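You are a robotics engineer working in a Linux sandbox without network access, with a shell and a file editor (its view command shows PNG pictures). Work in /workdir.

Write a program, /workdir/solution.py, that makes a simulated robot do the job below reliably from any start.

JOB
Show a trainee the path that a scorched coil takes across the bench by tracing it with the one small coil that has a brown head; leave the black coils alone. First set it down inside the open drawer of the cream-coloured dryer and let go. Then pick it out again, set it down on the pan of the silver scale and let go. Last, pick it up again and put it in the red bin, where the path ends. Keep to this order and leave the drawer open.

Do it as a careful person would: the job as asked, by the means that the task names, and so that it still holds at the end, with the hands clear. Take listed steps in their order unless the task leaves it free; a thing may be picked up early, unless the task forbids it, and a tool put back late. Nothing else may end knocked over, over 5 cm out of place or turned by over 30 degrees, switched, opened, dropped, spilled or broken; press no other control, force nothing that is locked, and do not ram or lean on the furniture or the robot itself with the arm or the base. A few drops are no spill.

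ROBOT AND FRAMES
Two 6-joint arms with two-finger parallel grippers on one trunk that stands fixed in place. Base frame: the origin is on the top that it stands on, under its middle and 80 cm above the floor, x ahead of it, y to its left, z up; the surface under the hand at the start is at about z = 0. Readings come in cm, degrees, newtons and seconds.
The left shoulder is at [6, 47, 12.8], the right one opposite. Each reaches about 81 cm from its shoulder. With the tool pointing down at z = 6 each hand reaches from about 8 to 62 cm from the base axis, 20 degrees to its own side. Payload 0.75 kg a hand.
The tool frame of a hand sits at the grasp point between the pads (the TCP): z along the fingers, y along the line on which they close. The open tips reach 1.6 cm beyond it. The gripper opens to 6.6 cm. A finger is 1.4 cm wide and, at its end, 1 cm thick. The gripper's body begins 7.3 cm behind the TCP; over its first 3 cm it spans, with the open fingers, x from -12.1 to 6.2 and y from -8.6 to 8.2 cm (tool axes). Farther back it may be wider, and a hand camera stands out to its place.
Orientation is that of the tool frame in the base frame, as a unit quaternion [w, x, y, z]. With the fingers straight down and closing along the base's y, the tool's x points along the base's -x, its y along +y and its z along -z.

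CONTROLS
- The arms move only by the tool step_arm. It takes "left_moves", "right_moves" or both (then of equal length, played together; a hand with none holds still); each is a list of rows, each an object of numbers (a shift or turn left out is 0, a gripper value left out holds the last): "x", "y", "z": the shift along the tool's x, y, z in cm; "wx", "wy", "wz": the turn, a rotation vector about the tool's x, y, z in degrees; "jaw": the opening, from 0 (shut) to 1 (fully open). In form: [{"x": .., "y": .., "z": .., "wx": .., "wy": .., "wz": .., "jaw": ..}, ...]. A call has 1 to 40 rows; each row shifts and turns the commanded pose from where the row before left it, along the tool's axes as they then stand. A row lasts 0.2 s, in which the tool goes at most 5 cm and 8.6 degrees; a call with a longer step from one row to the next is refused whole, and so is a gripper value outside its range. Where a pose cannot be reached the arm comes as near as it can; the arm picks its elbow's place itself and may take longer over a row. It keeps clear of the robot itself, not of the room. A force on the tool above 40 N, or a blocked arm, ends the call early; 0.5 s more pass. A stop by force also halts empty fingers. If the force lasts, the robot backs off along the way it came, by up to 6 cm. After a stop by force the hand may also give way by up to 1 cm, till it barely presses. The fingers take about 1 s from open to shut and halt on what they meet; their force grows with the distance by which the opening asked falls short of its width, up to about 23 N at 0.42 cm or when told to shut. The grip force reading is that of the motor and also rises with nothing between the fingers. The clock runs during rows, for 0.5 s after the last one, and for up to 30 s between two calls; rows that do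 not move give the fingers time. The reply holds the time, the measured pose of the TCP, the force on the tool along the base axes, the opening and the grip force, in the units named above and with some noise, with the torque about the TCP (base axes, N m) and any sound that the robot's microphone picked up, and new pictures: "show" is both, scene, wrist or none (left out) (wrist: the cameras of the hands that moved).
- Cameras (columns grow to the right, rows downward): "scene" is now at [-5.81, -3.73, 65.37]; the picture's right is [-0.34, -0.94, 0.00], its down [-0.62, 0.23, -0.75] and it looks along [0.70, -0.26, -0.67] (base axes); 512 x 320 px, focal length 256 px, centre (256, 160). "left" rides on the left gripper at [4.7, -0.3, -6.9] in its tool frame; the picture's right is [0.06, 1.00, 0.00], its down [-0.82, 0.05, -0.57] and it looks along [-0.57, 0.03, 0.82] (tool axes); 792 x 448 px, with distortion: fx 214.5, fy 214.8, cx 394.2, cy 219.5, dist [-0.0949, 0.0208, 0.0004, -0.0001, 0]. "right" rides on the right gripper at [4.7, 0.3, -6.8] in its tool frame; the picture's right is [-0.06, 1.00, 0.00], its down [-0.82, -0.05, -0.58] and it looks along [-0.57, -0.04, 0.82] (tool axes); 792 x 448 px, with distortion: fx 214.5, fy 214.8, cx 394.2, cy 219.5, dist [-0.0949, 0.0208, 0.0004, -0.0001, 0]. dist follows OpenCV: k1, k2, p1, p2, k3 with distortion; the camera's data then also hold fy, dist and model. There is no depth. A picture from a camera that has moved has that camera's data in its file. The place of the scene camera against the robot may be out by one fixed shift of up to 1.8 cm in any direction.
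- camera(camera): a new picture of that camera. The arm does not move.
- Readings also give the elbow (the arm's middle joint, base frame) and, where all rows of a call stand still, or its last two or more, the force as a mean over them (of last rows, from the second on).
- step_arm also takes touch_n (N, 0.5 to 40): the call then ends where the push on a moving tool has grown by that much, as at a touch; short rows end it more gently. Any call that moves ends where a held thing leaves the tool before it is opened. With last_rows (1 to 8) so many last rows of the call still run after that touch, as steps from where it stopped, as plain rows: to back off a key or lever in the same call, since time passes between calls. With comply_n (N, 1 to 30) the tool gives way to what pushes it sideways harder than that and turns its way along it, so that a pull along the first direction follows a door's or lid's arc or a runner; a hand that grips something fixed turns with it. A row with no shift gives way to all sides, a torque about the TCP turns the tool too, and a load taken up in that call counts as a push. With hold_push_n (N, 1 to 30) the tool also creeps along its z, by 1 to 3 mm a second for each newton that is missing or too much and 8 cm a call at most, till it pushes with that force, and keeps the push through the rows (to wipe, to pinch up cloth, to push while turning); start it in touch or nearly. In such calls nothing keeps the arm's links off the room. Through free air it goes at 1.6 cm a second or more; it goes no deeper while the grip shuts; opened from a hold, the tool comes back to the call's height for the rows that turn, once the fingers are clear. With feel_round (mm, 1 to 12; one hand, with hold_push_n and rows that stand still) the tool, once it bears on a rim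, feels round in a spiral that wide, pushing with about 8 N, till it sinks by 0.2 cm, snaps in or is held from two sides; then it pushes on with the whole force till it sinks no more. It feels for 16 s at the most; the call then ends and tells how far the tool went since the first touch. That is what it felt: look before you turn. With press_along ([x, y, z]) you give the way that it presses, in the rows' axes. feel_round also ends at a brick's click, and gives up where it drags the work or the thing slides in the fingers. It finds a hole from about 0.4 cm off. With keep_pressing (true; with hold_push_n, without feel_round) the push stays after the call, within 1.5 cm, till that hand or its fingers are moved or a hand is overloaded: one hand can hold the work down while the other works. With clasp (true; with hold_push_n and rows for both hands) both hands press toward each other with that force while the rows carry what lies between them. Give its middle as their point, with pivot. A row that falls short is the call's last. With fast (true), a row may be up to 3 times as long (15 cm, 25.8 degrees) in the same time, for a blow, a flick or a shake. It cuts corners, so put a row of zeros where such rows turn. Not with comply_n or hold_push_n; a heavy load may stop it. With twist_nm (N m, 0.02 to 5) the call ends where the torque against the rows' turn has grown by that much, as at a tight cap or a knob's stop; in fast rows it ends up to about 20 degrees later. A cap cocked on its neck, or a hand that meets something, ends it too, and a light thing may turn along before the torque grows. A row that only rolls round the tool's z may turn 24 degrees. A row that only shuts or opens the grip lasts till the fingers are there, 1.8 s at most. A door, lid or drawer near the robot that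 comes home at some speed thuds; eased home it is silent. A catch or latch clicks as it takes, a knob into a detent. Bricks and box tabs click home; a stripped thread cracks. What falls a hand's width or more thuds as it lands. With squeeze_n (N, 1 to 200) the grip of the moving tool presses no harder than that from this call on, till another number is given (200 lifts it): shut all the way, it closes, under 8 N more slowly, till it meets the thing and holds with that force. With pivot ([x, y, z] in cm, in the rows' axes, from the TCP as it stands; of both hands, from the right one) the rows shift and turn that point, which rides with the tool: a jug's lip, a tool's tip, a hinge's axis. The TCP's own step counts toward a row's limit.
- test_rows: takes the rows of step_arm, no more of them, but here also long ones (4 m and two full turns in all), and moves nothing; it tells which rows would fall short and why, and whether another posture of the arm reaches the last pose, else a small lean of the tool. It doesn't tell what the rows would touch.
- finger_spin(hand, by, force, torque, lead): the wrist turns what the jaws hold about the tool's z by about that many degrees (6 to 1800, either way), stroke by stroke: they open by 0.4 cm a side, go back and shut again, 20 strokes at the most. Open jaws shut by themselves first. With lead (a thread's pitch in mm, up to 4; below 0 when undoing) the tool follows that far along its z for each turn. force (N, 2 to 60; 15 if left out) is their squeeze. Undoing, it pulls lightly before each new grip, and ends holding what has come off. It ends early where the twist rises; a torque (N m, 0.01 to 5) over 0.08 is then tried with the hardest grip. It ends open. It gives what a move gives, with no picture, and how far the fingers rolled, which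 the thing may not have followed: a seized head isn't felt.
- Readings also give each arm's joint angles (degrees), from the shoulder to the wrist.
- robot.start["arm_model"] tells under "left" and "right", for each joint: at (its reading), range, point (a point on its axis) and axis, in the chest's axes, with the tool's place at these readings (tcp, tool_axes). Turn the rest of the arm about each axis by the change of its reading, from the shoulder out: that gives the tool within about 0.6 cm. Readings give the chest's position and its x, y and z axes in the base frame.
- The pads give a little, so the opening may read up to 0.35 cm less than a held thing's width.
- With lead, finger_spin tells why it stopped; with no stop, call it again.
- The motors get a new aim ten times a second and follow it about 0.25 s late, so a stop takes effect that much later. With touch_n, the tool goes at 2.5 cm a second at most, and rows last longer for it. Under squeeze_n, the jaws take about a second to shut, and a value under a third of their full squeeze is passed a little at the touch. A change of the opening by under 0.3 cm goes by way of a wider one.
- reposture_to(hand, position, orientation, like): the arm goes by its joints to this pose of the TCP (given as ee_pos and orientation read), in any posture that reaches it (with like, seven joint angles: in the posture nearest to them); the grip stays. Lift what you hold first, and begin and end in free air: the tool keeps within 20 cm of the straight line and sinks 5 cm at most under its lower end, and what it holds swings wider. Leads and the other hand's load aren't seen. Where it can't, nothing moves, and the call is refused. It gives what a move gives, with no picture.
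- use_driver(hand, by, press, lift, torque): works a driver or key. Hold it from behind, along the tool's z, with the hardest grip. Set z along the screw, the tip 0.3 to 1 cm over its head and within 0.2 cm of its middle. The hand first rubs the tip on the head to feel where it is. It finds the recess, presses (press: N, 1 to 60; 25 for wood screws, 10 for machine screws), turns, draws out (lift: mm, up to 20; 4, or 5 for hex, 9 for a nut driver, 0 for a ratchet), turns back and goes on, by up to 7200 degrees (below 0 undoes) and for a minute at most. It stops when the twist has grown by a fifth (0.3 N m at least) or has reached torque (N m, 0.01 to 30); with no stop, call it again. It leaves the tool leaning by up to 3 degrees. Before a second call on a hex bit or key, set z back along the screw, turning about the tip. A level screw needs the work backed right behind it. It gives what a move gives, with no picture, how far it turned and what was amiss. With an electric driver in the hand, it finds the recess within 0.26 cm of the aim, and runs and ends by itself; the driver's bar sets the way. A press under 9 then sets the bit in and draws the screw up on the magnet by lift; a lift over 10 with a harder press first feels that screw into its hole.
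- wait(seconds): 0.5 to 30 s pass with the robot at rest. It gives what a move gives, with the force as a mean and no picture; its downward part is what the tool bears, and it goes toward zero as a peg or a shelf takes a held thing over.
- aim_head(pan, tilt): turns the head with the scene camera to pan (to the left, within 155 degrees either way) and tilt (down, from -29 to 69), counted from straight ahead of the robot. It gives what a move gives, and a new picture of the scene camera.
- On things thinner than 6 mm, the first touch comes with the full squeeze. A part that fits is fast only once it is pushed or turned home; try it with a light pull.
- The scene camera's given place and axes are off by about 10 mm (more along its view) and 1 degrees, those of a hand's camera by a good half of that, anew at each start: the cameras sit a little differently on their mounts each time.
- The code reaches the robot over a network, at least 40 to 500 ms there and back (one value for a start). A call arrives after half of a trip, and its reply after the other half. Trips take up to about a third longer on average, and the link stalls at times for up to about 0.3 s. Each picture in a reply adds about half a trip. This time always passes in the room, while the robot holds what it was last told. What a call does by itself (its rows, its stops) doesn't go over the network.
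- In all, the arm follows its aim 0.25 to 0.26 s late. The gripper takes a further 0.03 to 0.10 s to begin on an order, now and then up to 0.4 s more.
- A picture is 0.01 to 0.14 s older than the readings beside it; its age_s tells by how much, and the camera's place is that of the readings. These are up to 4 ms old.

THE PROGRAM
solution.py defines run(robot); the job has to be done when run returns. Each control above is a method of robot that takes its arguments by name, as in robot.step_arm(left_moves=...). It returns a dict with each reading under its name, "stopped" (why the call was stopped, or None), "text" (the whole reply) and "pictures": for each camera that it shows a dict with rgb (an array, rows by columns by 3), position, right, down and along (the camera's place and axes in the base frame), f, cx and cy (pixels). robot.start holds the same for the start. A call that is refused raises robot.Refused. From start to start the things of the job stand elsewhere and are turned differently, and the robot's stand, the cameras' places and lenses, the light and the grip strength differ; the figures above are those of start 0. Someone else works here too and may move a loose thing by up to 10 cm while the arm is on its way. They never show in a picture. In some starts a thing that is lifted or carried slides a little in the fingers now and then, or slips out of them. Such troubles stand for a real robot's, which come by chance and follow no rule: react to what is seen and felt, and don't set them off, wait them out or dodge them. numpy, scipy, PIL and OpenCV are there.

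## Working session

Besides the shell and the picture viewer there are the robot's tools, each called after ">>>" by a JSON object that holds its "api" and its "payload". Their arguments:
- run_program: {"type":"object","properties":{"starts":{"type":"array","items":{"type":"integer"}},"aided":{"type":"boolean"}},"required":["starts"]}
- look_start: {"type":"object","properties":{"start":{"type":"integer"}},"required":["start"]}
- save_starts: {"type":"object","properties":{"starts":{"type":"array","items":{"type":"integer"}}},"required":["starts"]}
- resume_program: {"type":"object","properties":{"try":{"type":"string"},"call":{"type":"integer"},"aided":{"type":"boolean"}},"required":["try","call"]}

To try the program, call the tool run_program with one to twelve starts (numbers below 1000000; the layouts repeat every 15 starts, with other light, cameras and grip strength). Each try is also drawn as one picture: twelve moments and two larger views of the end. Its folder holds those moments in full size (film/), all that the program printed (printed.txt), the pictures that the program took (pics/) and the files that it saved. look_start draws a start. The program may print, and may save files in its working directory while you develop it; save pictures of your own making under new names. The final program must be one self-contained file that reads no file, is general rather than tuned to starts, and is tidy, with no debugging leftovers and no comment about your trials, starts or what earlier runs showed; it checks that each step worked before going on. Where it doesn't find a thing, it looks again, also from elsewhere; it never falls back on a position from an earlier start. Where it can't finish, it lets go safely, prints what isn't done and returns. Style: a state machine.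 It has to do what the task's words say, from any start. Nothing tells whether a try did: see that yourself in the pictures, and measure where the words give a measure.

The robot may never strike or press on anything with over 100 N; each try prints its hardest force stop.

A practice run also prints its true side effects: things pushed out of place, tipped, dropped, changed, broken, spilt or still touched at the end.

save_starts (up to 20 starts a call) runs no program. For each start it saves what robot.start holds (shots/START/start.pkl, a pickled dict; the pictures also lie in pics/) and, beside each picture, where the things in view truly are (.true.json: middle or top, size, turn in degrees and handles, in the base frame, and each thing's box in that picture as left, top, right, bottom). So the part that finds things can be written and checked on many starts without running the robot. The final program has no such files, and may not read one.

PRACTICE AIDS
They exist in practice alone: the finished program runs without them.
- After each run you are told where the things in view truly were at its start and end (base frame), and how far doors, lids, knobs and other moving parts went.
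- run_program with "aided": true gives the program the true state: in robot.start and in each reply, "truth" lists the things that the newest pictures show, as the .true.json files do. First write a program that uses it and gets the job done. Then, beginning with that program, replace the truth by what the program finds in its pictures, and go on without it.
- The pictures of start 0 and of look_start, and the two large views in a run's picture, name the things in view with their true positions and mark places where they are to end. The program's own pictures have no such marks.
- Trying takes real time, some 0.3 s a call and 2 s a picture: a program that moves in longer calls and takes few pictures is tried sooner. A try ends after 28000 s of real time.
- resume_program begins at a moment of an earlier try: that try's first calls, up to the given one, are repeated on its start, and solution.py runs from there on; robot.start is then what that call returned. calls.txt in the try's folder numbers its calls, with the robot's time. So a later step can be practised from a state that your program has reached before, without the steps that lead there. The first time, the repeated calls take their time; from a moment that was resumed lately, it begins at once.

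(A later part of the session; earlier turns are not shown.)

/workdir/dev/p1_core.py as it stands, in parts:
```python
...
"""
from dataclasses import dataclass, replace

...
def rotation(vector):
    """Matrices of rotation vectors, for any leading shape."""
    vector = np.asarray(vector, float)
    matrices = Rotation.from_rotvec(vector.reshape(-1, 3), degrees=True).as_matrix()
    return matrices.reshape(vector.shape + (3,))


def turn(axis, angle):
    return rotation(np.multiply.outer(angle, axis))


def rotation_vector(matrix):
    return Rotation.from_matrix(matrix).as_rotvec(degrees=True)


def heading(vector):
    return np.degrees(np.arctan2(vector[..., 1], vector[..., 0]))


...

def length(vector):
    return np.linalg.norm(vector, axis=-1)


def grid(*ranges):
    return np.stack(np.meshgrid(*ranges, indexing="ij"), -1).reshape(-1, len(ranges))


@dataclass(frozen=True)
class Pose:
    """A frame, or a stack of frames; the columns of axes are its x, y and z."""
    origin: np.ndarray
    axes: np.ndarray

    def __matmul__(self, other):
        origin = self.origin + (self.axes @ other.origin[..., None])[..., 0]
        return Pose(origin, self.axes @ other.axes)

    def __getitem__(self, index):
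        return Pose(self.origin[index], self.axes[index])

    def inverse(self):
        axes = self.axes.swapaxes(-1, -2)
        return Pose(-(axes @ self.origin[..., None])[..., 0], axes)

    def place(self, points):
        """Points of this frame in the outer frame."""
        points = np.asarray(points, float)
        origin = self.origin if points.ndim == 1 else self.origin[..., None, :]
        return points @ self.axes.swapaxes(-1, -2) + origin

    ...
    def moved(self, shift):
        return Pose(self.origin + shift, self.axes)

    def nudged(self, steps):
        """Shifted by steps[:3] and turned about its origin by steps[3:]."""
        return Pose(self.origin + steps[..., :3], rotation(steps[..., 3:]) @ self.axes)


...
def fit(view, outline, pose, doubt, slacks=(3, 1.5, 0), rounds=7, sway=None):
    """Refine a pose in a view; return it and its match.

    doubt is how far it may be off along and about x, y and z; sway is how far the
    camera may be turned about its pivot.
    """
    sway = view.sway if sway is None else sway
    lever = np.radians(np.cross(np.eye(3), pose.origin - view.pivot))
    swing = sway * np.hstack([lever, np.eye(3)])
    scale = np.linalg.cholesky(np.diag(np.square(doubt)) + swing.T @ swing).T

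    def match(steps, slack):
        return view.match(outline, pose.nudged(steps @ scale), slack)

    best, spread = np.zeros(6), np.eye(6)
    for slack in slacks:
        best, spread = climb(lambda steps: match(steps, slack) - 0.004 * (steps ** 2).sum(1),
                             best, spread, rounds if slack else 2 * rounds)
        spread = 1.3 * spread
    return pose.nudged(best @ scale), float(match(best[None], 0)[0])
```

View /workdir/pics/m1.png

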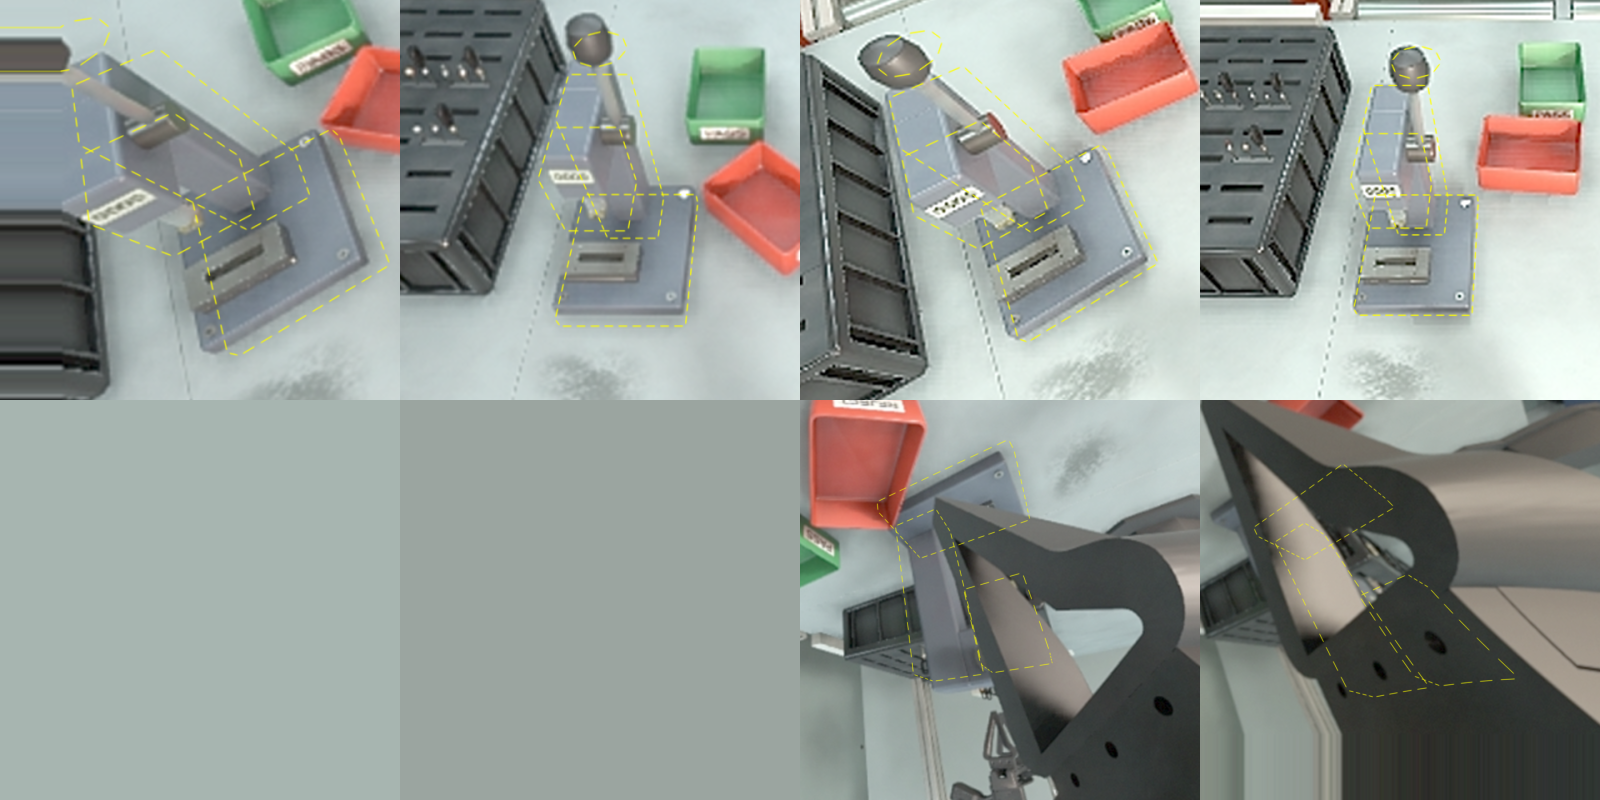

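```bash
cd /workdir && python - <<'E'
import pickle
S=pickle.load(open('shots/4/start.pkl','rb'))
for h in('left','right'):
    for j in S['arm_model'][h]['joints'] if isinstance(S['arm_model'][h],dict) and 'joints' in S['arm_model'][h] else [S['arm_model'][h]]: print(h,j)
print([k for k in S])
print({k:v for k,v in S['pictures']['right'].items() if k!='rgb'})
L=pickle.load(open('runs/004_start0/log.pkl','rb'))
print(L[7]['text'])
E
sed -n 1,75p runs/004_start0/printed.txt | cut -c1-190
```

```text
left {'at': [63.74, 45.98, 0.0, 16.05, 0.15, 118.54, 63.61], 'range': [[-175.0, 175.0], [-104.0, 70.0], [0.0, 0.0], [2.0, 178.0], [-175.0, 175.0], [-105.0, 126.0], [-175.0, 175.0]], 'point': [[6.0, 47.0, -4.8], [6.0, 47.0, 0.0], [6.0, 47.0, 0.0], [17.38, 23.94, 16.57], [25.19, 8.1, 25.94], [29.1, 0.18, 30.63], [29.03, 0.26, 20.16]], 'axis': [[0.0, 0.0, -1.0], [0.8968, 0.4425, 0.0], [0.0, 0.0, 0.0], [0.8968, 0.4425, 0.0], [-0.3908, 0.7921, -0.4689], [0.8973, 0.4414, -0.0024], [0.0066, -0.008, 0.9999]], 'slides': [False, False, False, False, False, False, False], 'tcp': [28.98, 0.34, 10.66], 'tool_axes': [[-1.0, 0.0026, 0.0058], [0.0026, 1.0, 0.008], [-0.0058, 0.008, -1.0]]}
right {'at': [10.71, -8.97, 0.0, 88.4, -0.04, 101.17, 10.62], 'range': [[-175.0, 175.0], [-104.0, 70.0], [0.0, 0.0], [2.0, 178.0], [-175.0, 175.0], [-105.0, 126.0], [-175.0, 175.0]], 'point': [[6.0, -47.0, -4.8], [6.0, -47.0, 0.0], [6.0, -47.0, 0.0], [7.18, -46.78, 30.57], [26.5, -43.12, 34.23], [36.16, -41.3, 36.07], [36.06, -41.32, 25.59]], 'axis': [[0.0, 0.0, 1.0], [-0.1858, 0.9826, 0.0], [0.0, 0.0, 0.0], [-0.1858, 0.9826, 0.0], [0.9659, 0.1827, 0.1834], [-0.1857, 0.9826, -0.0006], [-0.0102, -0.0026, -0.9999]], 'slides': [False, False, False, False, False, False, False], 'tcp': [35.97, -41.35, 16.09], 'tool_axes':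 [[-1.0, -0.0006, 0.0094], [-0.0006, 1.0, -0.0026], [-0.0094, -0.0026, -1.0]]}
['stopped', 'text', 'time', 'left_ee_pos', 'left_orientation', 'left_contact_force', 'left_moment', 'left_opening', 'left_grasp_force', 'left_joint angles', 'left_elbow', 'right_ee_pos', 'right_orientation', 'right_contact_force', 'right_moment', 'right_opening', 'right_grasp_force', 'right_joint angles', 'right_elbow', 'chest position', 'chest axes', 'head pan, tilt', 'pictures', 'arm_model']
{'position': array([ 31.34, -40.99,  35.86]), 'right': array([ 0.0597,  0.9982, -0.006 ]), 'down': array([ 0.8224, -0.0457,  0.5671]), 'along': array([ 0.5659, -0.0387, -0.8236]), 'f': 214.5, 'cx': 394.2, 'cy': 219.5, 'fy': 214.8, 'dist': array([-0.0949,  0.0208,  0.0004, -0.0001,  0.    ]), 'model': 'radial', 'age_s': 0.056}
time: 8.7
left_ee_pos: [39.62, 47.09, 27.71]
left_orientation: [-0.006, 0.0, 1.0, 0.001]
left_contact_force: [2.3, 1.3, 2.0]
left_moment: [-0.11, 0.2, -0.03]
left_opening: 6.58
left_grasp_force: 0.0
left_joint angles: [-0.1, -3.3, 0.0, 84.5, -0.1, 99.5, -0.1]
left_elbow: [10.21, 46.84, 43.31]
right_ee_pos: [29.63, -20.45, 8.85]
right_orientation: [-0.006, 0.149, 0.989, -0.013]
right_contact_force: [-0.3, 0.5, -7.6]
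right_moment: [0.27, -0.15, -0.02]
right_opening: 0.57
right_grasp_force: 14.1
right_joint angles: [48.5, 6.2, 0.0, 109.8, -0.2, 65.6, 65.6]
right_elbow: [12.11, -40.26, 42.01]
right joints allow a turn about the tool's z of: [110.0, -240.0]
chest position: [-0.01, 0.01, 12.8]
chest axes: [[1.0, 0.0, 0.0], [0.0, 1.0, 0.0], [0.0, 0.0, 1.0]]
head pan, tilt: [-20.1, 41.7]
   coil {'name': 'coil part', 'centre': [29.2, -22.0, 3.4], 'size': [4.6, 1.7, 6.7], 'yaw': 73.0, 'tilt': 0, 'foot_top_z': [0.0, 6.7]}
 t 2.1 cmd [ 29.77 -20.14  14.35] err [ 0.11 -0.29  0.21] rot [-0.26 -0.19  0.09] F [-1.9, -3.8, 1.0] op 4.0 0.0 stop None
 t 3.1 cmd [ 29.77 -20.14   9.35] err [0.21 0.05 0.45] rot [-0.05 -0.34  0.2 ] F [0.8, 0.8, 4.6] op 4.0 0.0 stop None
go t 4.0 cmd [ 29.77 -20.14   6.35] err [0.16 0.04 0.47] rot [-0.05 -0.34  0.2 ] F [0.9, 2.1, 5.4] op 4.0 0.0 stop None
  fix t 4.8 cmd [ 29.64 -20.16   5.97] err [0.23 0.02 0.43] rot [-0.05 -0.34  0.2 ] F [1.7, 0.7, 5.5] op 4.0 0.0 stop None
      left [-0.1   0.   -0.05]
   coil {'name': 'coil part', 'centre': [29.2, -22.0, 3.4], 'size': [4.6, 1.7, 6.7], 'yaw': 73.0, 'tilt': 0, 'foot_top_z': [0.0, 6.7]}
 t 7.5 cmd [ 29.64 -20.16   5.97] err [0.22 0.01 0.26] rot [ 0.16 -0.49 -0.02] F [1.0, 1.3, 6.1] op 0.57 14.4 stop None
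   coil {'name': 'coil part', 'centre': [29.3, -22.0, 3.3], 'size': [4.6, 1.7, 6.7], 'yaw': 75.0, 'tilt': 0, 'foot_top_z': [0.0, 6.7]}
 t 8.7 cmd [ 29.64 -20.16   9.97] err [-0.01 -0.29 -1.12] rot [-1.37  0.9  -0.14] F [-0.3, 0.5, -7.6] op 0.57 14.1 stop None
   coil {'name': 'coil part', 'centre': [29.0, -22.3, 6.0], 'size': [4.6, 1.7, 6.7], 'yaw': 75.0, 'tilt': 2, 'foot_top_z': [2.6, 9.5]}
 t 10.0 cmd [ 29.64 -20.16  18.97] err [ 0.13 -0.09 -1.22] rot [-1.48  0.92 -0.14] F [1.9, -0.1, -6.4] op 0.57 13.5 stop None
 t 12.6 cmd [ 32.   -49.    19.35] err [ 0.    0.15 -0.36] rot [0.23 0.46 0.23] F [1.5, 0.4, -2.4] op 0.57 14.3 stop None
   coil {'name': 'coil part', 'centre': [31.9, -50.9, 16.3], 'size': [4.6, 1.7, 6.7], 'yaw': 92.0, 'tilt': 2, 'foot_top_z': [12.9, 19.7]}
 t 14.0 cmd [ 32.   -49.    11.35] err [0.17 0.02 0.43] rot [ 0.23 -0.46  0.11] F [1.3, 0.3, 4.9] op 0.57 13.8 stop None
   coil {'name': 'coil part', 'centre': [32.1, -51.1, 9.1], 'size': [4.6, 1.7, 6.7], 'yaw': 92.0, 'tilt': 1, 'foot_top_z': [5.7, 12.4]}
 t 14.9 cmd [ 32.   -49.    10.55] err [0.2  0.02 0.35] rot [ 0.23 -0.46  0.11] F [0.8, 0.0, 5.3] op 0.57 13.8 stop None
   coil {'name': 'coil part', 'centre': [32.1, -51.0, 8.2], 'size': [4.6, 1.7, 6.7], 'yaw': 92.0, 'tilt': 1, 'foot_top_z': [4.8, 11.6]}
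down t 15.7 cmd [ 32.   -49.    10.25] err [0.17 0.02 0.34] rot [ 0.23 -0.46  0.11] F [0.1, -0.4, 5.9] op 0.57 13.7 stop None
   coil {'name': 'coil part', 'centre': [32.0, -51.0, 7.9], 'size': [4.6, 1.7, 6.7], 'yaw': 92.0, 'tilt': 1, 'foot_top_z': [4.5, 11.3]}
       z above 1.2400000000000002 [4.5, 11.3] [-0.04, 0.3, 0.07]
down t 16.5 cmd [ 32.   -49.     9.95] err [0.14 0.04 0.36] rot [ 0.23 -0.46  0.11] F [0.8, -0.5, 5.3] op 0.57 13.8 stop None
   coil {'name': 'coil part', 'centre': [32.0, -51.0, 7.6], 'size': [4.6, 1.7, 6.7], 'yaw': 92.0, 'tilt': 1, 'foot_top_z': [4.2, 11.0]}
       z above 0.9600000000000009 [4.2, 11.0] [-0.02, 0.33, 0.05]
down t 17.3 cmd [ 32.   -49.     9.65] err [0.2  0.04 0.37] rot [ 0.23 -0.46  0.11] F [0.0, 0.4, 6.1] op 0.57 14.1 stop None
   coil {'name': 'coil part', 'centre': [32.1, -51.0, 7.3], 'size': [4.6, 1.7, 6.7], 'yaw': 92.0, 'tilt': 1, 'foot_top_z': [3.9, 10.7]}
       z above 0.6699999999999999 [3.9, 10.7] [-0.11, 0.29, 0.07]
down t 18.1 cmd [ 32.   -49.     9.35] err [0.17 0.01 0.34] rot [ 0.23 -0.46  0.11] F [-0.3, -0.6, 5.4] op 0.57 13.9 stop None
   coil {'name': 'coil part', 'centre': [32.1, -51.0, 7.0], 'size': [4.6, 1.7, 6.7], 'yaw': 92.0, 'tilt': 1, 'foot_top_z': [3.6, 10.4]}
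       z above 0.33999999999999986 [3.6, 10.4] [-0.04, 0.28, 0.02]
down t 18.9 cmd [ 32.   -49.     9.05] err [0.14 0.02 0.32] rot [ 0.23 -0.46  0.11] F [0.5, -0.2, 5.6] op 0.57 14.0 stop None
   coil {'name': 'coil part', 'centre': [32.0, -51.0, 6.7], 'size': [4.6, 1.7, 6.7], 'yaw': 92.0, 'tilt': 1, 'foot_top_z': [3.3, 10.0]}
       z above 0.019999999999999574 [3.3, 10.0] [-0.05, 0.33, 0.05]
down t 19.7 cmd [ 32.   -49.     8.75] err [0.14 0.06 0.39] rot [ 0.23 -0.46  0.11] F [-0.3, -1.0, 5.0] op 0.57 14.8 stop None
   coil {'name': 'coil part', 'centre': [32.0, -51.0, 6.4], 'size': [4.6, 1.7, 6.7], 'yaw': 92.0, 'tilt': 1, 'foot_top_z': [3.0, 9.8]}
       z above -0.20999999999999908 [3.0, 9.8] [-0.05, 0.33, 0.04]
down t 20.5 cmd [ 32.   -49.     8.45] err [0.29 0.04 0.61] rot [ 0.11 -0.8   0.11] F [-0.2, 0.0, 14.2] op 0.57 14.3 stop None
   coil {'name': 'coil part', 'centre': [32.2, -51.0, 6.4], 'size': [4.6, 1.7, 6.7], 'yaw': 92.0, 'tilt': 1, 'foot_top_z': [3.0, 9.7]}
       z above -0.28999999999999915 [3.0, 9.7] [-0.01, 0.4, 0.03]
down t 21.4 cmd [ 32.   -49.     8.15] err [0.47 0.02 0.82] rot [ 0.11 -1.49  0.11] F [3.1, -0.4, 18.5] op 0.58 14.5 stop None
   coil {'name': 'coil part', 'centre': [32.3, -51.0, 6.4], 'size': [4.6, 1.7, 6.7], 'yaw': 92.0, 'tilt': 1, 'foot_top_z': [3.0, 9.7]}
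       z above -0.379999999999999 [3.0, 9.7] [-0.04, 0.36, 0.05]
 t 22.6 cmd [ 32.   -49.     8.15] err [0.22 0.1  0.34] rot [ 0.34 -0.46  0.11] F [0.9, 0.7, 5.6] op 2.68 0.1 stop None
   coil {'name': 'coil part', 'centre': [32.3, -51.4, 6.4], 'size': [4.6, 1.7, 6.7], 'yaw': 92.0, 'tilt': 0, 'foot_top_z': [3.0, 9.7]}
 t 24.1 cmd [ 32.   -49.    14.15] err [-0.13  0.09 -0.7 ] rot [0.46 1.15 0.34] F [1.8, -0.3, -7.3] op 2.68 0.0 stop None
   coil {'name': 'coil part', 'centre': [32.3, -51.4, 6.4], 'size': [4.6, 1.7, 6.7], 'yaw': 92.0, 'tilt': 0, 'foot_top_z': [3.0, 9.7]}
   coil {'name': 'coil part', 'centre': [32.3, -51.4, 6.4], 'size': [4.6, 1.7, 6.7], 'yaw': 92.0, 'tilt': 0, 'foot_top_z': [3.0, 9.7]}
 t 25.8 cmd [ 31.73 -49.47  17.22] err [ 0.03  0.12 -0.16] rot [0.4  0.68 0.01] F [7.7, 0.7, 3.7] op 3.97 0.1 stop None
 t 26.9 cmd [ 31.73 -49.47  12.22] err [0.05 0.09 0.51] rot [ 0.23 -0.38 -0.16] F [0.1, 0.5, 5.9] op 3.97 0.1 stop None
go t 27.7 cmd [ 31.73 -49.47   9.22] err [0.06 0.04 0.57] rot [ 0.4  -0.37 -0.35] F [-0.1, -1.1, 5.9] op 3.97 0.1 stop None
  fix t 28.5 cmd [ 31.69 -49.5    8.76] err [0.13 0.09 0.44] rot [ 0.4  -0.37 -0.35] F [-0.6, -0.5, 7.4] op 3.97 0.0 stop None
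      left [-0.09 -0.06  0.02]
   coil {'name': 'coil part', 'centre': [32.3, -51.4, 6.4], 'size': [4.6, 1.7, 6.7], 'yaw': 92.0, 'tilt': 0, 'foot_top_z': [3.0, 9.7]}
 t 31.4 cmd [ 31.69 -49.5    8.76] err [0.13 0.1  0.28] rot [ 0.34 -0.62 -0.13] F [2.8, -2.1, 4.8] op 0.58 13.6 stop None
   coil {'name': 'coil part', 'centre': [32.4, -51.4, 6.4], 'size': [4.6, 1.7, 6.7], 'yaw': 94.0, 'tilt': 2, 'foot_top_z': [3.0, 9.8]}
 t 32.6 cmd [ 31.69 -49.5   12.76] err [-0.19  0.18 -0.65] rot [0.48 0.68 0.15] F [2.7, 1.2, -8.5] op 0.58 14.9 stop None
   coil {'name': 'coil part', 'centre': [32.0, -51.3, 9.4], 'size': [4.6, 1.7, 6.7], 'yaw': 94.0, 'tilt': 2, 'foot_top_z': [6.0, 12.9]}
 t 33.9 cmd [ 31.69 -49.5   21.76] err [ 0.    0.11 -0.73] rot [0.34 0.57 0.23] F [2.5, 1.7, -5.8] op 0.58 13.9 stop None
 t 36.6 cmd [ 33. -25.  22.] err [-0.21 -0.26 -0.14] rot [-0.49 -0.08 -0.35] F [-6.2, -7.2, -4.6] op 0.58 14.0 stop None
 t 39.0 cmd [ 57.5  -22.02  18.02] err [-0.21 -0.05 -0.15] rot [-0.15  0.21 -0.  ] F [-14.2, -6.0, -4.5] op 0.58 14.4 stop None
   coil {'name': 'coil part', 'centre': [58.5, -23.6, 15.3], 'size': [4.6, 1.7, 6.7], 'yaw': 112.0, 'tilt': 3, 'foot_top_z': [11.9, 18.8]}
 t 40.3 cmd [ 57.5  -22.02  10.02] err [0.12 0.19 0.41] rot [ 0.02 -0.13  0.03] F [1.9, 0.9, 5.1] op 0.58 13.9 stop None
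   coil {'name': 'coil part', 'centre': [58.8, -23.4, 7.9], 'size': [4.6, 1.7, 6.7], 'yaw': 113.0, 'tilt': 2, 'foot_top_z': [4.4, 11.3]}
 t 41.2 cmd [ 57.5  -22.02   9.22] err [0.16 0.18 0.37] rot [ 0.02 -0.13  0.03] F [0.5, 1.0, 4.3] op 0.58 14.0 stop None
   coil {'name': 'coil part', 'centre': [58.9, -23.4, 7.0], 'size': [4.6, 1.7, 6.7], 'yaw': 113.0, 'tilt': 2, 'foot_top_z': [3.6, 10.5]}
down t 42.0 cmd [ 57.5  -22.02   8.92] err [0.16 0.18 0.37] rot [ 0.02 -0.13  0.03] F [1.9, 1.9, 4.8] op 0.58 13.8 stop None
   coil {'name': 'coil part', 'centre': [58.9, -23.4, 6.7], 'size': [4.6, 1.7, 6.7], 'yaw': 113.0, 'tilt': 2, 'foot_top_z': [3.3, 10.2]}
       z above 1.2739745962155595 [3.3, 10.2] [-0.1, 0.3, -0.05]
down t 42.8 cmd [ 57.5  -22.02   8.62] err [0.12 0.14 0.32] rot [ 0.02 -0.13  0.03] F [2.2, 0.6, 4.8] op 0.58 13.8 stop None
   coil {'name': 'coil part', 'centre': [58.8, -23.4, 6.4], 'size': [4.6, 1.7, 6.7], 'yaw': 113.0, 'tilt': 2, 'foot_top_z': [2.9, 9.8]}
       z above 0.9239745962155599 [2.9, 9.8] [-0.11, 0.31, -0.05]
down t 43.6 cmd [ 57.5  -22.02   8.32] err [0.11 0.15 0.4 ] rot [ 0.02 -0.13  0.03] F [2.1, 1.7, 4.9] op 0.58 13.7 stop None
   coil {'name': 'coil part', 'centre': [58.8, -23.4, 6.1], 'size': [4.6, 1.7, 6.7], 'yaw': 113.0, 'tilt': 2, 'foot_top_z': [2.7, 9.6]}
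       z above 0.703974596215561 [2.7, 9.6] [-0.07, 0.3, -0.02]
down t 44.4 cmd [ 57.5  -22.02   8.02] err [0.13 0.15 0.4 ] rot [ 0.02 -0.13  0.03] F [2.2, 0.5, 5.0] op 0.58 14.9 stop None
```

```bash
cd /workdir && python - <<'E'
s=open('dev/p1_core.py').read()
s=s.replace('''def length(vector):
    return np.linalg.norm(vector, axis=-1)
''','''def length(vector):
    return np.linalg.norm(vector, axis=-1)


def unit(vector):
    return vector / (length(vector)[..., None] + 1e-9)


def dot(a, b):
    return (a * b).sum(-1)


def angle_between(a, b):
    return np.degrees(np.arctan2(length(np.cross(a, b)), dot(a, b)))


def swing(a, b):
    """The shortest rotation vector that takes direction a to direction b."""
    return unit(np.cross(a, b)) * angle_between(a, b)[..., None]
''')
s=s.replace("swing = sway * np.hstack([lever, np.eye(3)])","play = sway * np.hstack([lever, np.eye(3)])").replace("swing.T @ swing","play.T @ play")
open('dev/p1_core.py','w').write(s)
E
cat > dev/p3_arm.py <<'E'


# ---------------------------------------------------------------- the arm's shape

SHOULDERS = {"left": np.array([6, 47, 12.8]), "right": np.array([6, -47, 12.8])}
UPPER_ARM, FOREARM, WRIST_TO_TCP = 30.6, 30.0, 20.0
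FULL_OPENING = 6.6
DOWN = np.diag([-1.0, 1.0, -1.0])
PARK = np.array([0, 35, 42, 0, 0, -45.0])


def pose_of(stance, side):
    """The tool pose of a stance: bearing and reach from the shoulder, height, spin, lean."""
    bearing, reach, height, spin = np.moveaxis(stance[..., :4], -1, 0)
    facing = turn(Z, bearing)
    origin = SHOULDERS[side] * FLAT + facing[..., 0] * reach[..., None] + Z * height[..., None]
    return Pose(origin, facing @ rotation(stance[..., 4:] @ [X, Y]) @ turn(Z, spin) @ DOWN)


def stance_of(tool, side):
    offset = (tool.origin - SHOULDERS[side]) * FLAT
    axes = turn(Z, -heading(offset)) @ tool.axes @ DOWN
    lean = swing(Z, axes[..., 2])
    spin = heading((rotation(-lean) @ axes)[..., 0])
    return np.stack([heading(offset), length(offset), tool.origin[..., 2], spin,
                     lean[..., 0], lean[..., 1]], -1)


def posture(tool, side):
    """Wrist, elbow and the room left in the joints (1 is ample, 0 is none)."""
    wrist = tool.place(-WRIST_TO_TCP * Z)
    offset = wrist - SHOULDERS[side]
    span = length(offset)
    across = unit(np.cross(Z, offset))
    cosine = (UPPER_ARM ** 2 + span ** 2 - FOREARM ** 2) / (2 * UPPER_ARM * span)
    lean = angle_between(Z, offset) - np.degrees(np.arccos(np.clip(cosine, -1, 1)))
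    elbow = SHOULDERS[side] + UPPER_ARM * rotation(across * lean[..., None])[..., 2]
    forearm, fingers = unit(wrist - elbow), tool.axes[..., 2]
    hinge = np.cross(forearm, fingers)
    bend = np.degrees(np.arctan2(dot(hinge, across), dot(forearm, fingers)))
    roll = angle_between(hinge, tool.axes[..., 1])
    room = [(59.5 - span) / 4, (span - 12) / 5, (79 - lean) / 8,
            (bend - 4) / 16, (123 - bend) / 8, (170 - roll) / 20]
    return wrist, elbow, np.stack(room, -1)


def hand_balls(opening):
    """Balls that cover the hand: centre in the tool frame, radius and the gap wanted."""
    finger = [(0, 0.4, 1.1, 0.5, 0.5), (-0.2, 0.8, -0.4, 1.0, 0.8),
              (-0.5, 1.3, -2.5, 1.6, 1.2), (0, 2.2, -5, 2.5, 1.5)]
    fingers = [(x, sign * (y + opening / 2), *rest) for x, y, *rest in finger for sign in (-1, 1)]
    rail = [(x, y, -9.3, 2.3, 2.5) for x in (-1.6, 1.6) for y in (-6.6, -2.2, 2.2, 6.6)]
    cameras = [(4.7, 0, -7.6, 1.8, 2.5), (-6, 0, -9.8, 2.7, 2.5), (-9.7, -1, -9.6, 2.6, 2.5),
               (-9.7, 1, -9.6, 2.6, 2.5), (-9.4, 0, -13, 3, 2.5)]
    return np.array([*fingers, *rail, *cameras, (0, 0, -14, 4, 2.5)])


# ---------------------------------------------------------------- planning

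def box_distance(points, box):
    low, high = np.array(box[0::2], np.float32), np.array(box[1::2], np.float32)
    beyond = np.maximum(low - points, points - high)
    x, y, z = np.moveaxis(np.maximum(beyond, 0), -1, 0)
    inside = np.maximum(np.maximum(beyond[..., 0], beyond[..., 1]), beyond[..., 2])
    return np.sqrt(x * x + y * y + z * z) + np.minimum(inside, 0)


class Bench:
    """The things found so far, with their poses."""

    def __init__(self):
        self.poses = {ROBOT: Pose(np.zeros(3), np.eye(3))}

    def distance(self, points):
        """From points to the nearest thing that stands on the bench."""
        distances = []
        for kind, pose in self.poses.items():
            local = pose.local(points).astype(np.float32)
            distances += [box_distance(local, box) for box in kind.boxes]
        return np.minimum.reduce(distances)

    def risk(self, tool, side, balls):
        """For a stack of tool poses: 0 with room to spare, BARRED or more where they fail."""
        wrist, elbow, room = posture(tool, side)
        forearm = np.stack([wrist + share * (elbow - wrist) for share in (0, 0.25, 0.5, 0.75)], -2)
        centres = np.concatenate([tool.place(balls[:, :3]), forearm], -2)
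        radius, wanted = np.vstack([balls[:, 3:], [(4, 3)] * 4]).T
        gaps = (np.minimum(self.distance(centres), centres[..., 2] + 0.2) - radius) / wanted
        gaps = np.concatenate([gaps, room], -1)
        return (np.clip(1 - gaps, 0, 4) ** 2).sum(-1) + BARRED * (gaps.min(-1) < 0)

    def route(self, start, goal, side, balls, loaded):
        """Stances from start to goal that keep clear; a load stays low and over bare bench."""
        a, b = stance_of(start, side), stance_of(goal, side)
        plans = [np.linspace(a, b, 6)]
        for rise, reach, lean, steep in product((0, 3, 7, 14), (0, 22, 30, 38, 46), (1, 0), (1, 0)):
            top = max(a[2], b[2]) + rise
            ups = [np.r_[end[:2], top, end[3:]] for end in (a, b)]
            mids = [np.r_[end[0], reach or end[1], top, end[3], lean * end[4:]] for end in (a, b)]
            plans.append([a, ups[0], *mids, ups[1], b] if steep else [a, a, *mids, b, b])
        plans = np.array(plans)
        shares = (np.arange(12)[:, None] + 0.5) / 12
        tools = pose_of(plans[:, :-1, None] + np.diff(plans, axis=1)[:, :, None] * shares, side)
        corners = pose_of(plans, side)
        ways = strides(corners[:, :-1], corners[:, 1:])
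        cost = 0.1 + self.risk(tools.moved(-SAG * Z), side, balls * [1, 1, 1, 1, 1.3])
        if loaded:
            over_things = np.clip(1 - self.distance(tools.origin * FLAT + Z) / 4, 0, 1)
            cost += 0.15 * over_things + 0.012 * tools.origin[..., 2]
        return plans[np.argmin((cost.mean(-1) * ways).sum(-1))]


def strides(a, b):
    """How many rows it takes at least to go from poses a to poses b."""
    cosine = ((a.axes * b.axes).sum((-1, -2)) - 1) / 2
    angle = np.degrees(np.arccos(np.clip(cosine, -1, 1)))
    return np.maximum(length(b.origin - a.origin) / 4.5, angle / 8)


# ---------------------------------------------------------------- moving

class Halted(Exception):
    """A move ended before its last row."""


class Arm:
    """One arm. Its tool pose is the reading, turned by the tilt that pictures reveal."""

    def __init__(self, robot, side):
        self.robot, self.side, self.reply = robot, side, robot.start
        self.command = self.reading
        self.tilt = np.eye(3)

    @property
    def reading(self):
        w, x, y, z = self.reply[self.side + "_orientation"]
        return Pose(np.array(self.reply[self.side + "_ee_pos"], float),
                    Rotation.from_quat([x, y, z, w]).as_matrix())

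    @property
    def tool(self):
        return Pose(self.reading.origin, self.tilt @ self.reading.axes)

    @property
    def opening(self):
        return self.reply[self.side + "_opening"]

    def step(self, rows, **options):
        self.reply = self.robot.step_arm(**{self.side + "_moves": rows}, **options)
        reason = self.reply["stopped"] or next((k for k in self.reply if "out of reach" in k), None)
        if reason:
            self.command = self.reading
            raise Halted(reason)

    def rest(self, rows=1, **options):
        self.step([{"z": 0.0}] * rows, **options)

    def grip(self, opening, **options):
        self.step([{"jaw": opening / FULL_OPENING}, {"z": 0.0}], **options)

    def follow(self, stances, pace=1.0):
        """Command the tool through stances, easing in and out."""
        def between(positions):
            return pose_of(np.stack([np.interp(positions, range(len(stances)), column)
                                     for column in np.transpose(stances)], -1), self.side)

        positions = np.linspace(0, len(stances) - 1, 400)
        path = between(positions)
        way = np.r_[0, np.cumsum(strides(path[:-1], path[1:]) + 1e-9)]
        count = int(np.ceil(way[-1] * np.pi / 2 / pace))
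        eased = (1 - np.cos(np.linspace(0, np.pi, count + 1))) / 2
        path = between(np.interp(eased * way[-1], way, positions))
        steps = path[:-1].inverse() @ path[1:]
        rows = [dict(zip(("x", "y", "z", "wx", "wy", "wz"), row))
                for row in np.hstack([steps.origin, rotation_vector(steps.axes)]).tolist()]
        self.command = path[-1]
        for first in range(0, count, 40):
            self.step(rows[first:first + 40])

    def travel(self, stances, pace=1.0):
        """Go through the stances of true tool poses that follow the first."""
        path = pose_of(np.array(stances[1:]), self.side)
        path = stance_of(Pose(path.origin, self.tilt.T @ path.axes), self.side)
        self.follow([stance_of(self.command, self.side), *path], pace)

    def nudge(self, shift, spin=(0, 0, 0), pace=0.5):
        goal = self.command.nudged(np.r_[shift, spin])
        self.follow([stance_of(pose, self.side) for pose in (self.command, goal)], pace)

    def settle(self, goal, tolerance, rounds=4, pace=0.5):
        """Steer by the readings to a pose nearby."""
        for _ in range(rounds):
            shift = goal.origin - self.tool.origin
            spin = rotation_vector(goal.axes @ self.tool.axes.T)
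            if length(shift) < tolerance and length(spin) < 10 * tolerance:
                break
            self.nudge(shift, spin, pace)
E
cat > dev/p2_things.py <<'E'


# ---------------------------------------------------------------- the things

FLAT = np.array([1.0, 1.0, 0.0])
BARRED = 100.0
SAG = 1.0


@dataclass(frozen=True, eq=False)
class Kind:
    name: str
    boxes: list


ROBOT = Kind("robot", [(-5.5, 5.5, -5.5, 5.5, 0, 3), (-3, 3, -3, 3, 0, 70)])
E
cat > dev/e5.py <<'E'


def run(robot):
    import pickle
    np.set_printoptions(precision=1,suppress=True,linewidth=150)
    log=[robot.start]
    try:
        for side in("left","right"):
            arm=Arm(robot,side)
            if side=="left" and arm.tool.origin[1]>30: continue
            a=stance_of(arm.tool,side)
            arm.travel([a,np.r_[a[0],min(a[1],45),PARK[2]+4,a[3],PARK[4:]],PARK])
            print(side,stance_of(arm.tool,side),arm.reply[side+'_joint angles'])
        for p,t in[(-30,55),(10,55),(-65,62)]: log.append(robot.aim_head(pan=p,tilt=t))
    finally: pickle.dump(log,open('log.pkl','wb'))
E
sed -i 's/^from dataclasses import dataclass, replace/from dataclasses import dataclass\nfrom itertools import product/' dev/p1_core.py
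cat dev/p1_core.py dev/p2_things.py dev/p3_arm.py dev/e5.py > solution.py
python - <<'E'
import pickle,numpy as np
np.set_printoptions(precision=2,suppress=True,linewidth=150)
from solution import *
class R:
    def __init__(s,n): s.start=pickle.load(open(f'shots/{n}/start.pkl','rb'))
    def step_arm(s,**k):
        r=list(k.values())[0];a=np.array([list(x.values()) for x in r]);print(len(r),length(a[:,:3]).max(),length(a[:,3:]).max());return s.start
    def aim_head(s,**k): return 0
r=R(4);run(r)
for side in('left','right'):
    a=Arm(r,side);st=stance_of(a.tool,side);print(st,pose_of(st,side).origin,a.tool.origin,np.abs(pose_of(st,side).axes-a.tool.axes).max(),posture(a.tool,side),r.start[side+'_elbow'])
print(pose_of(PARK,'right'))
E
rm -f log.pkl
```

```text
25 4.485447759837757 7.417628483128946
left [-63.8  52.   23.5  63.6  -0.1   0.7] [63.7, 46.0, 0.0, 16.1, 0.2, 118.5, 63.6]
12 3.533884767952043 7.854129553949158
right [ 10.7  30.5  28.9 -10.7  -0.    0.5] [10.7, -9.0, 0.0, 88.4, 0.0, 101.2, 10.6]
[-63.8  52.   23.5  63.6  -0.1   0.7] [29.   0.3 23.5] [29.   0.3 23.5] 8.584812097311989e-10 (array([29.1,  0.1, 43.5]), array([17.5, 23.7, 29. ]), array([-0.3,  9.7,  2.6,  7.2,  0.4,  5.3])) [17.51, 23.7, 29.28]
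[ 10.7  30.5  28.9 -10.7  -0.    0.5] [ 36.  -41.4  28.9] [ 36.  -41.4  28.9] 9.701203937395597e-10 (array([ 36.1, -41.3,  48.9]), array([  7.1, -46.8,  43.4]), array([3. , 7.1, 9.6, 6.1, 2.7, 8. ])) [7.18, -46.5, 43.08]
Pose(origin=array([ 41., -47.,  42.]), axes=array([[-0.7,  0. ,  0.7],
       [ 0. ,  1. ,  0. ],
       [-0.7,  0. , -0.7]]))
```

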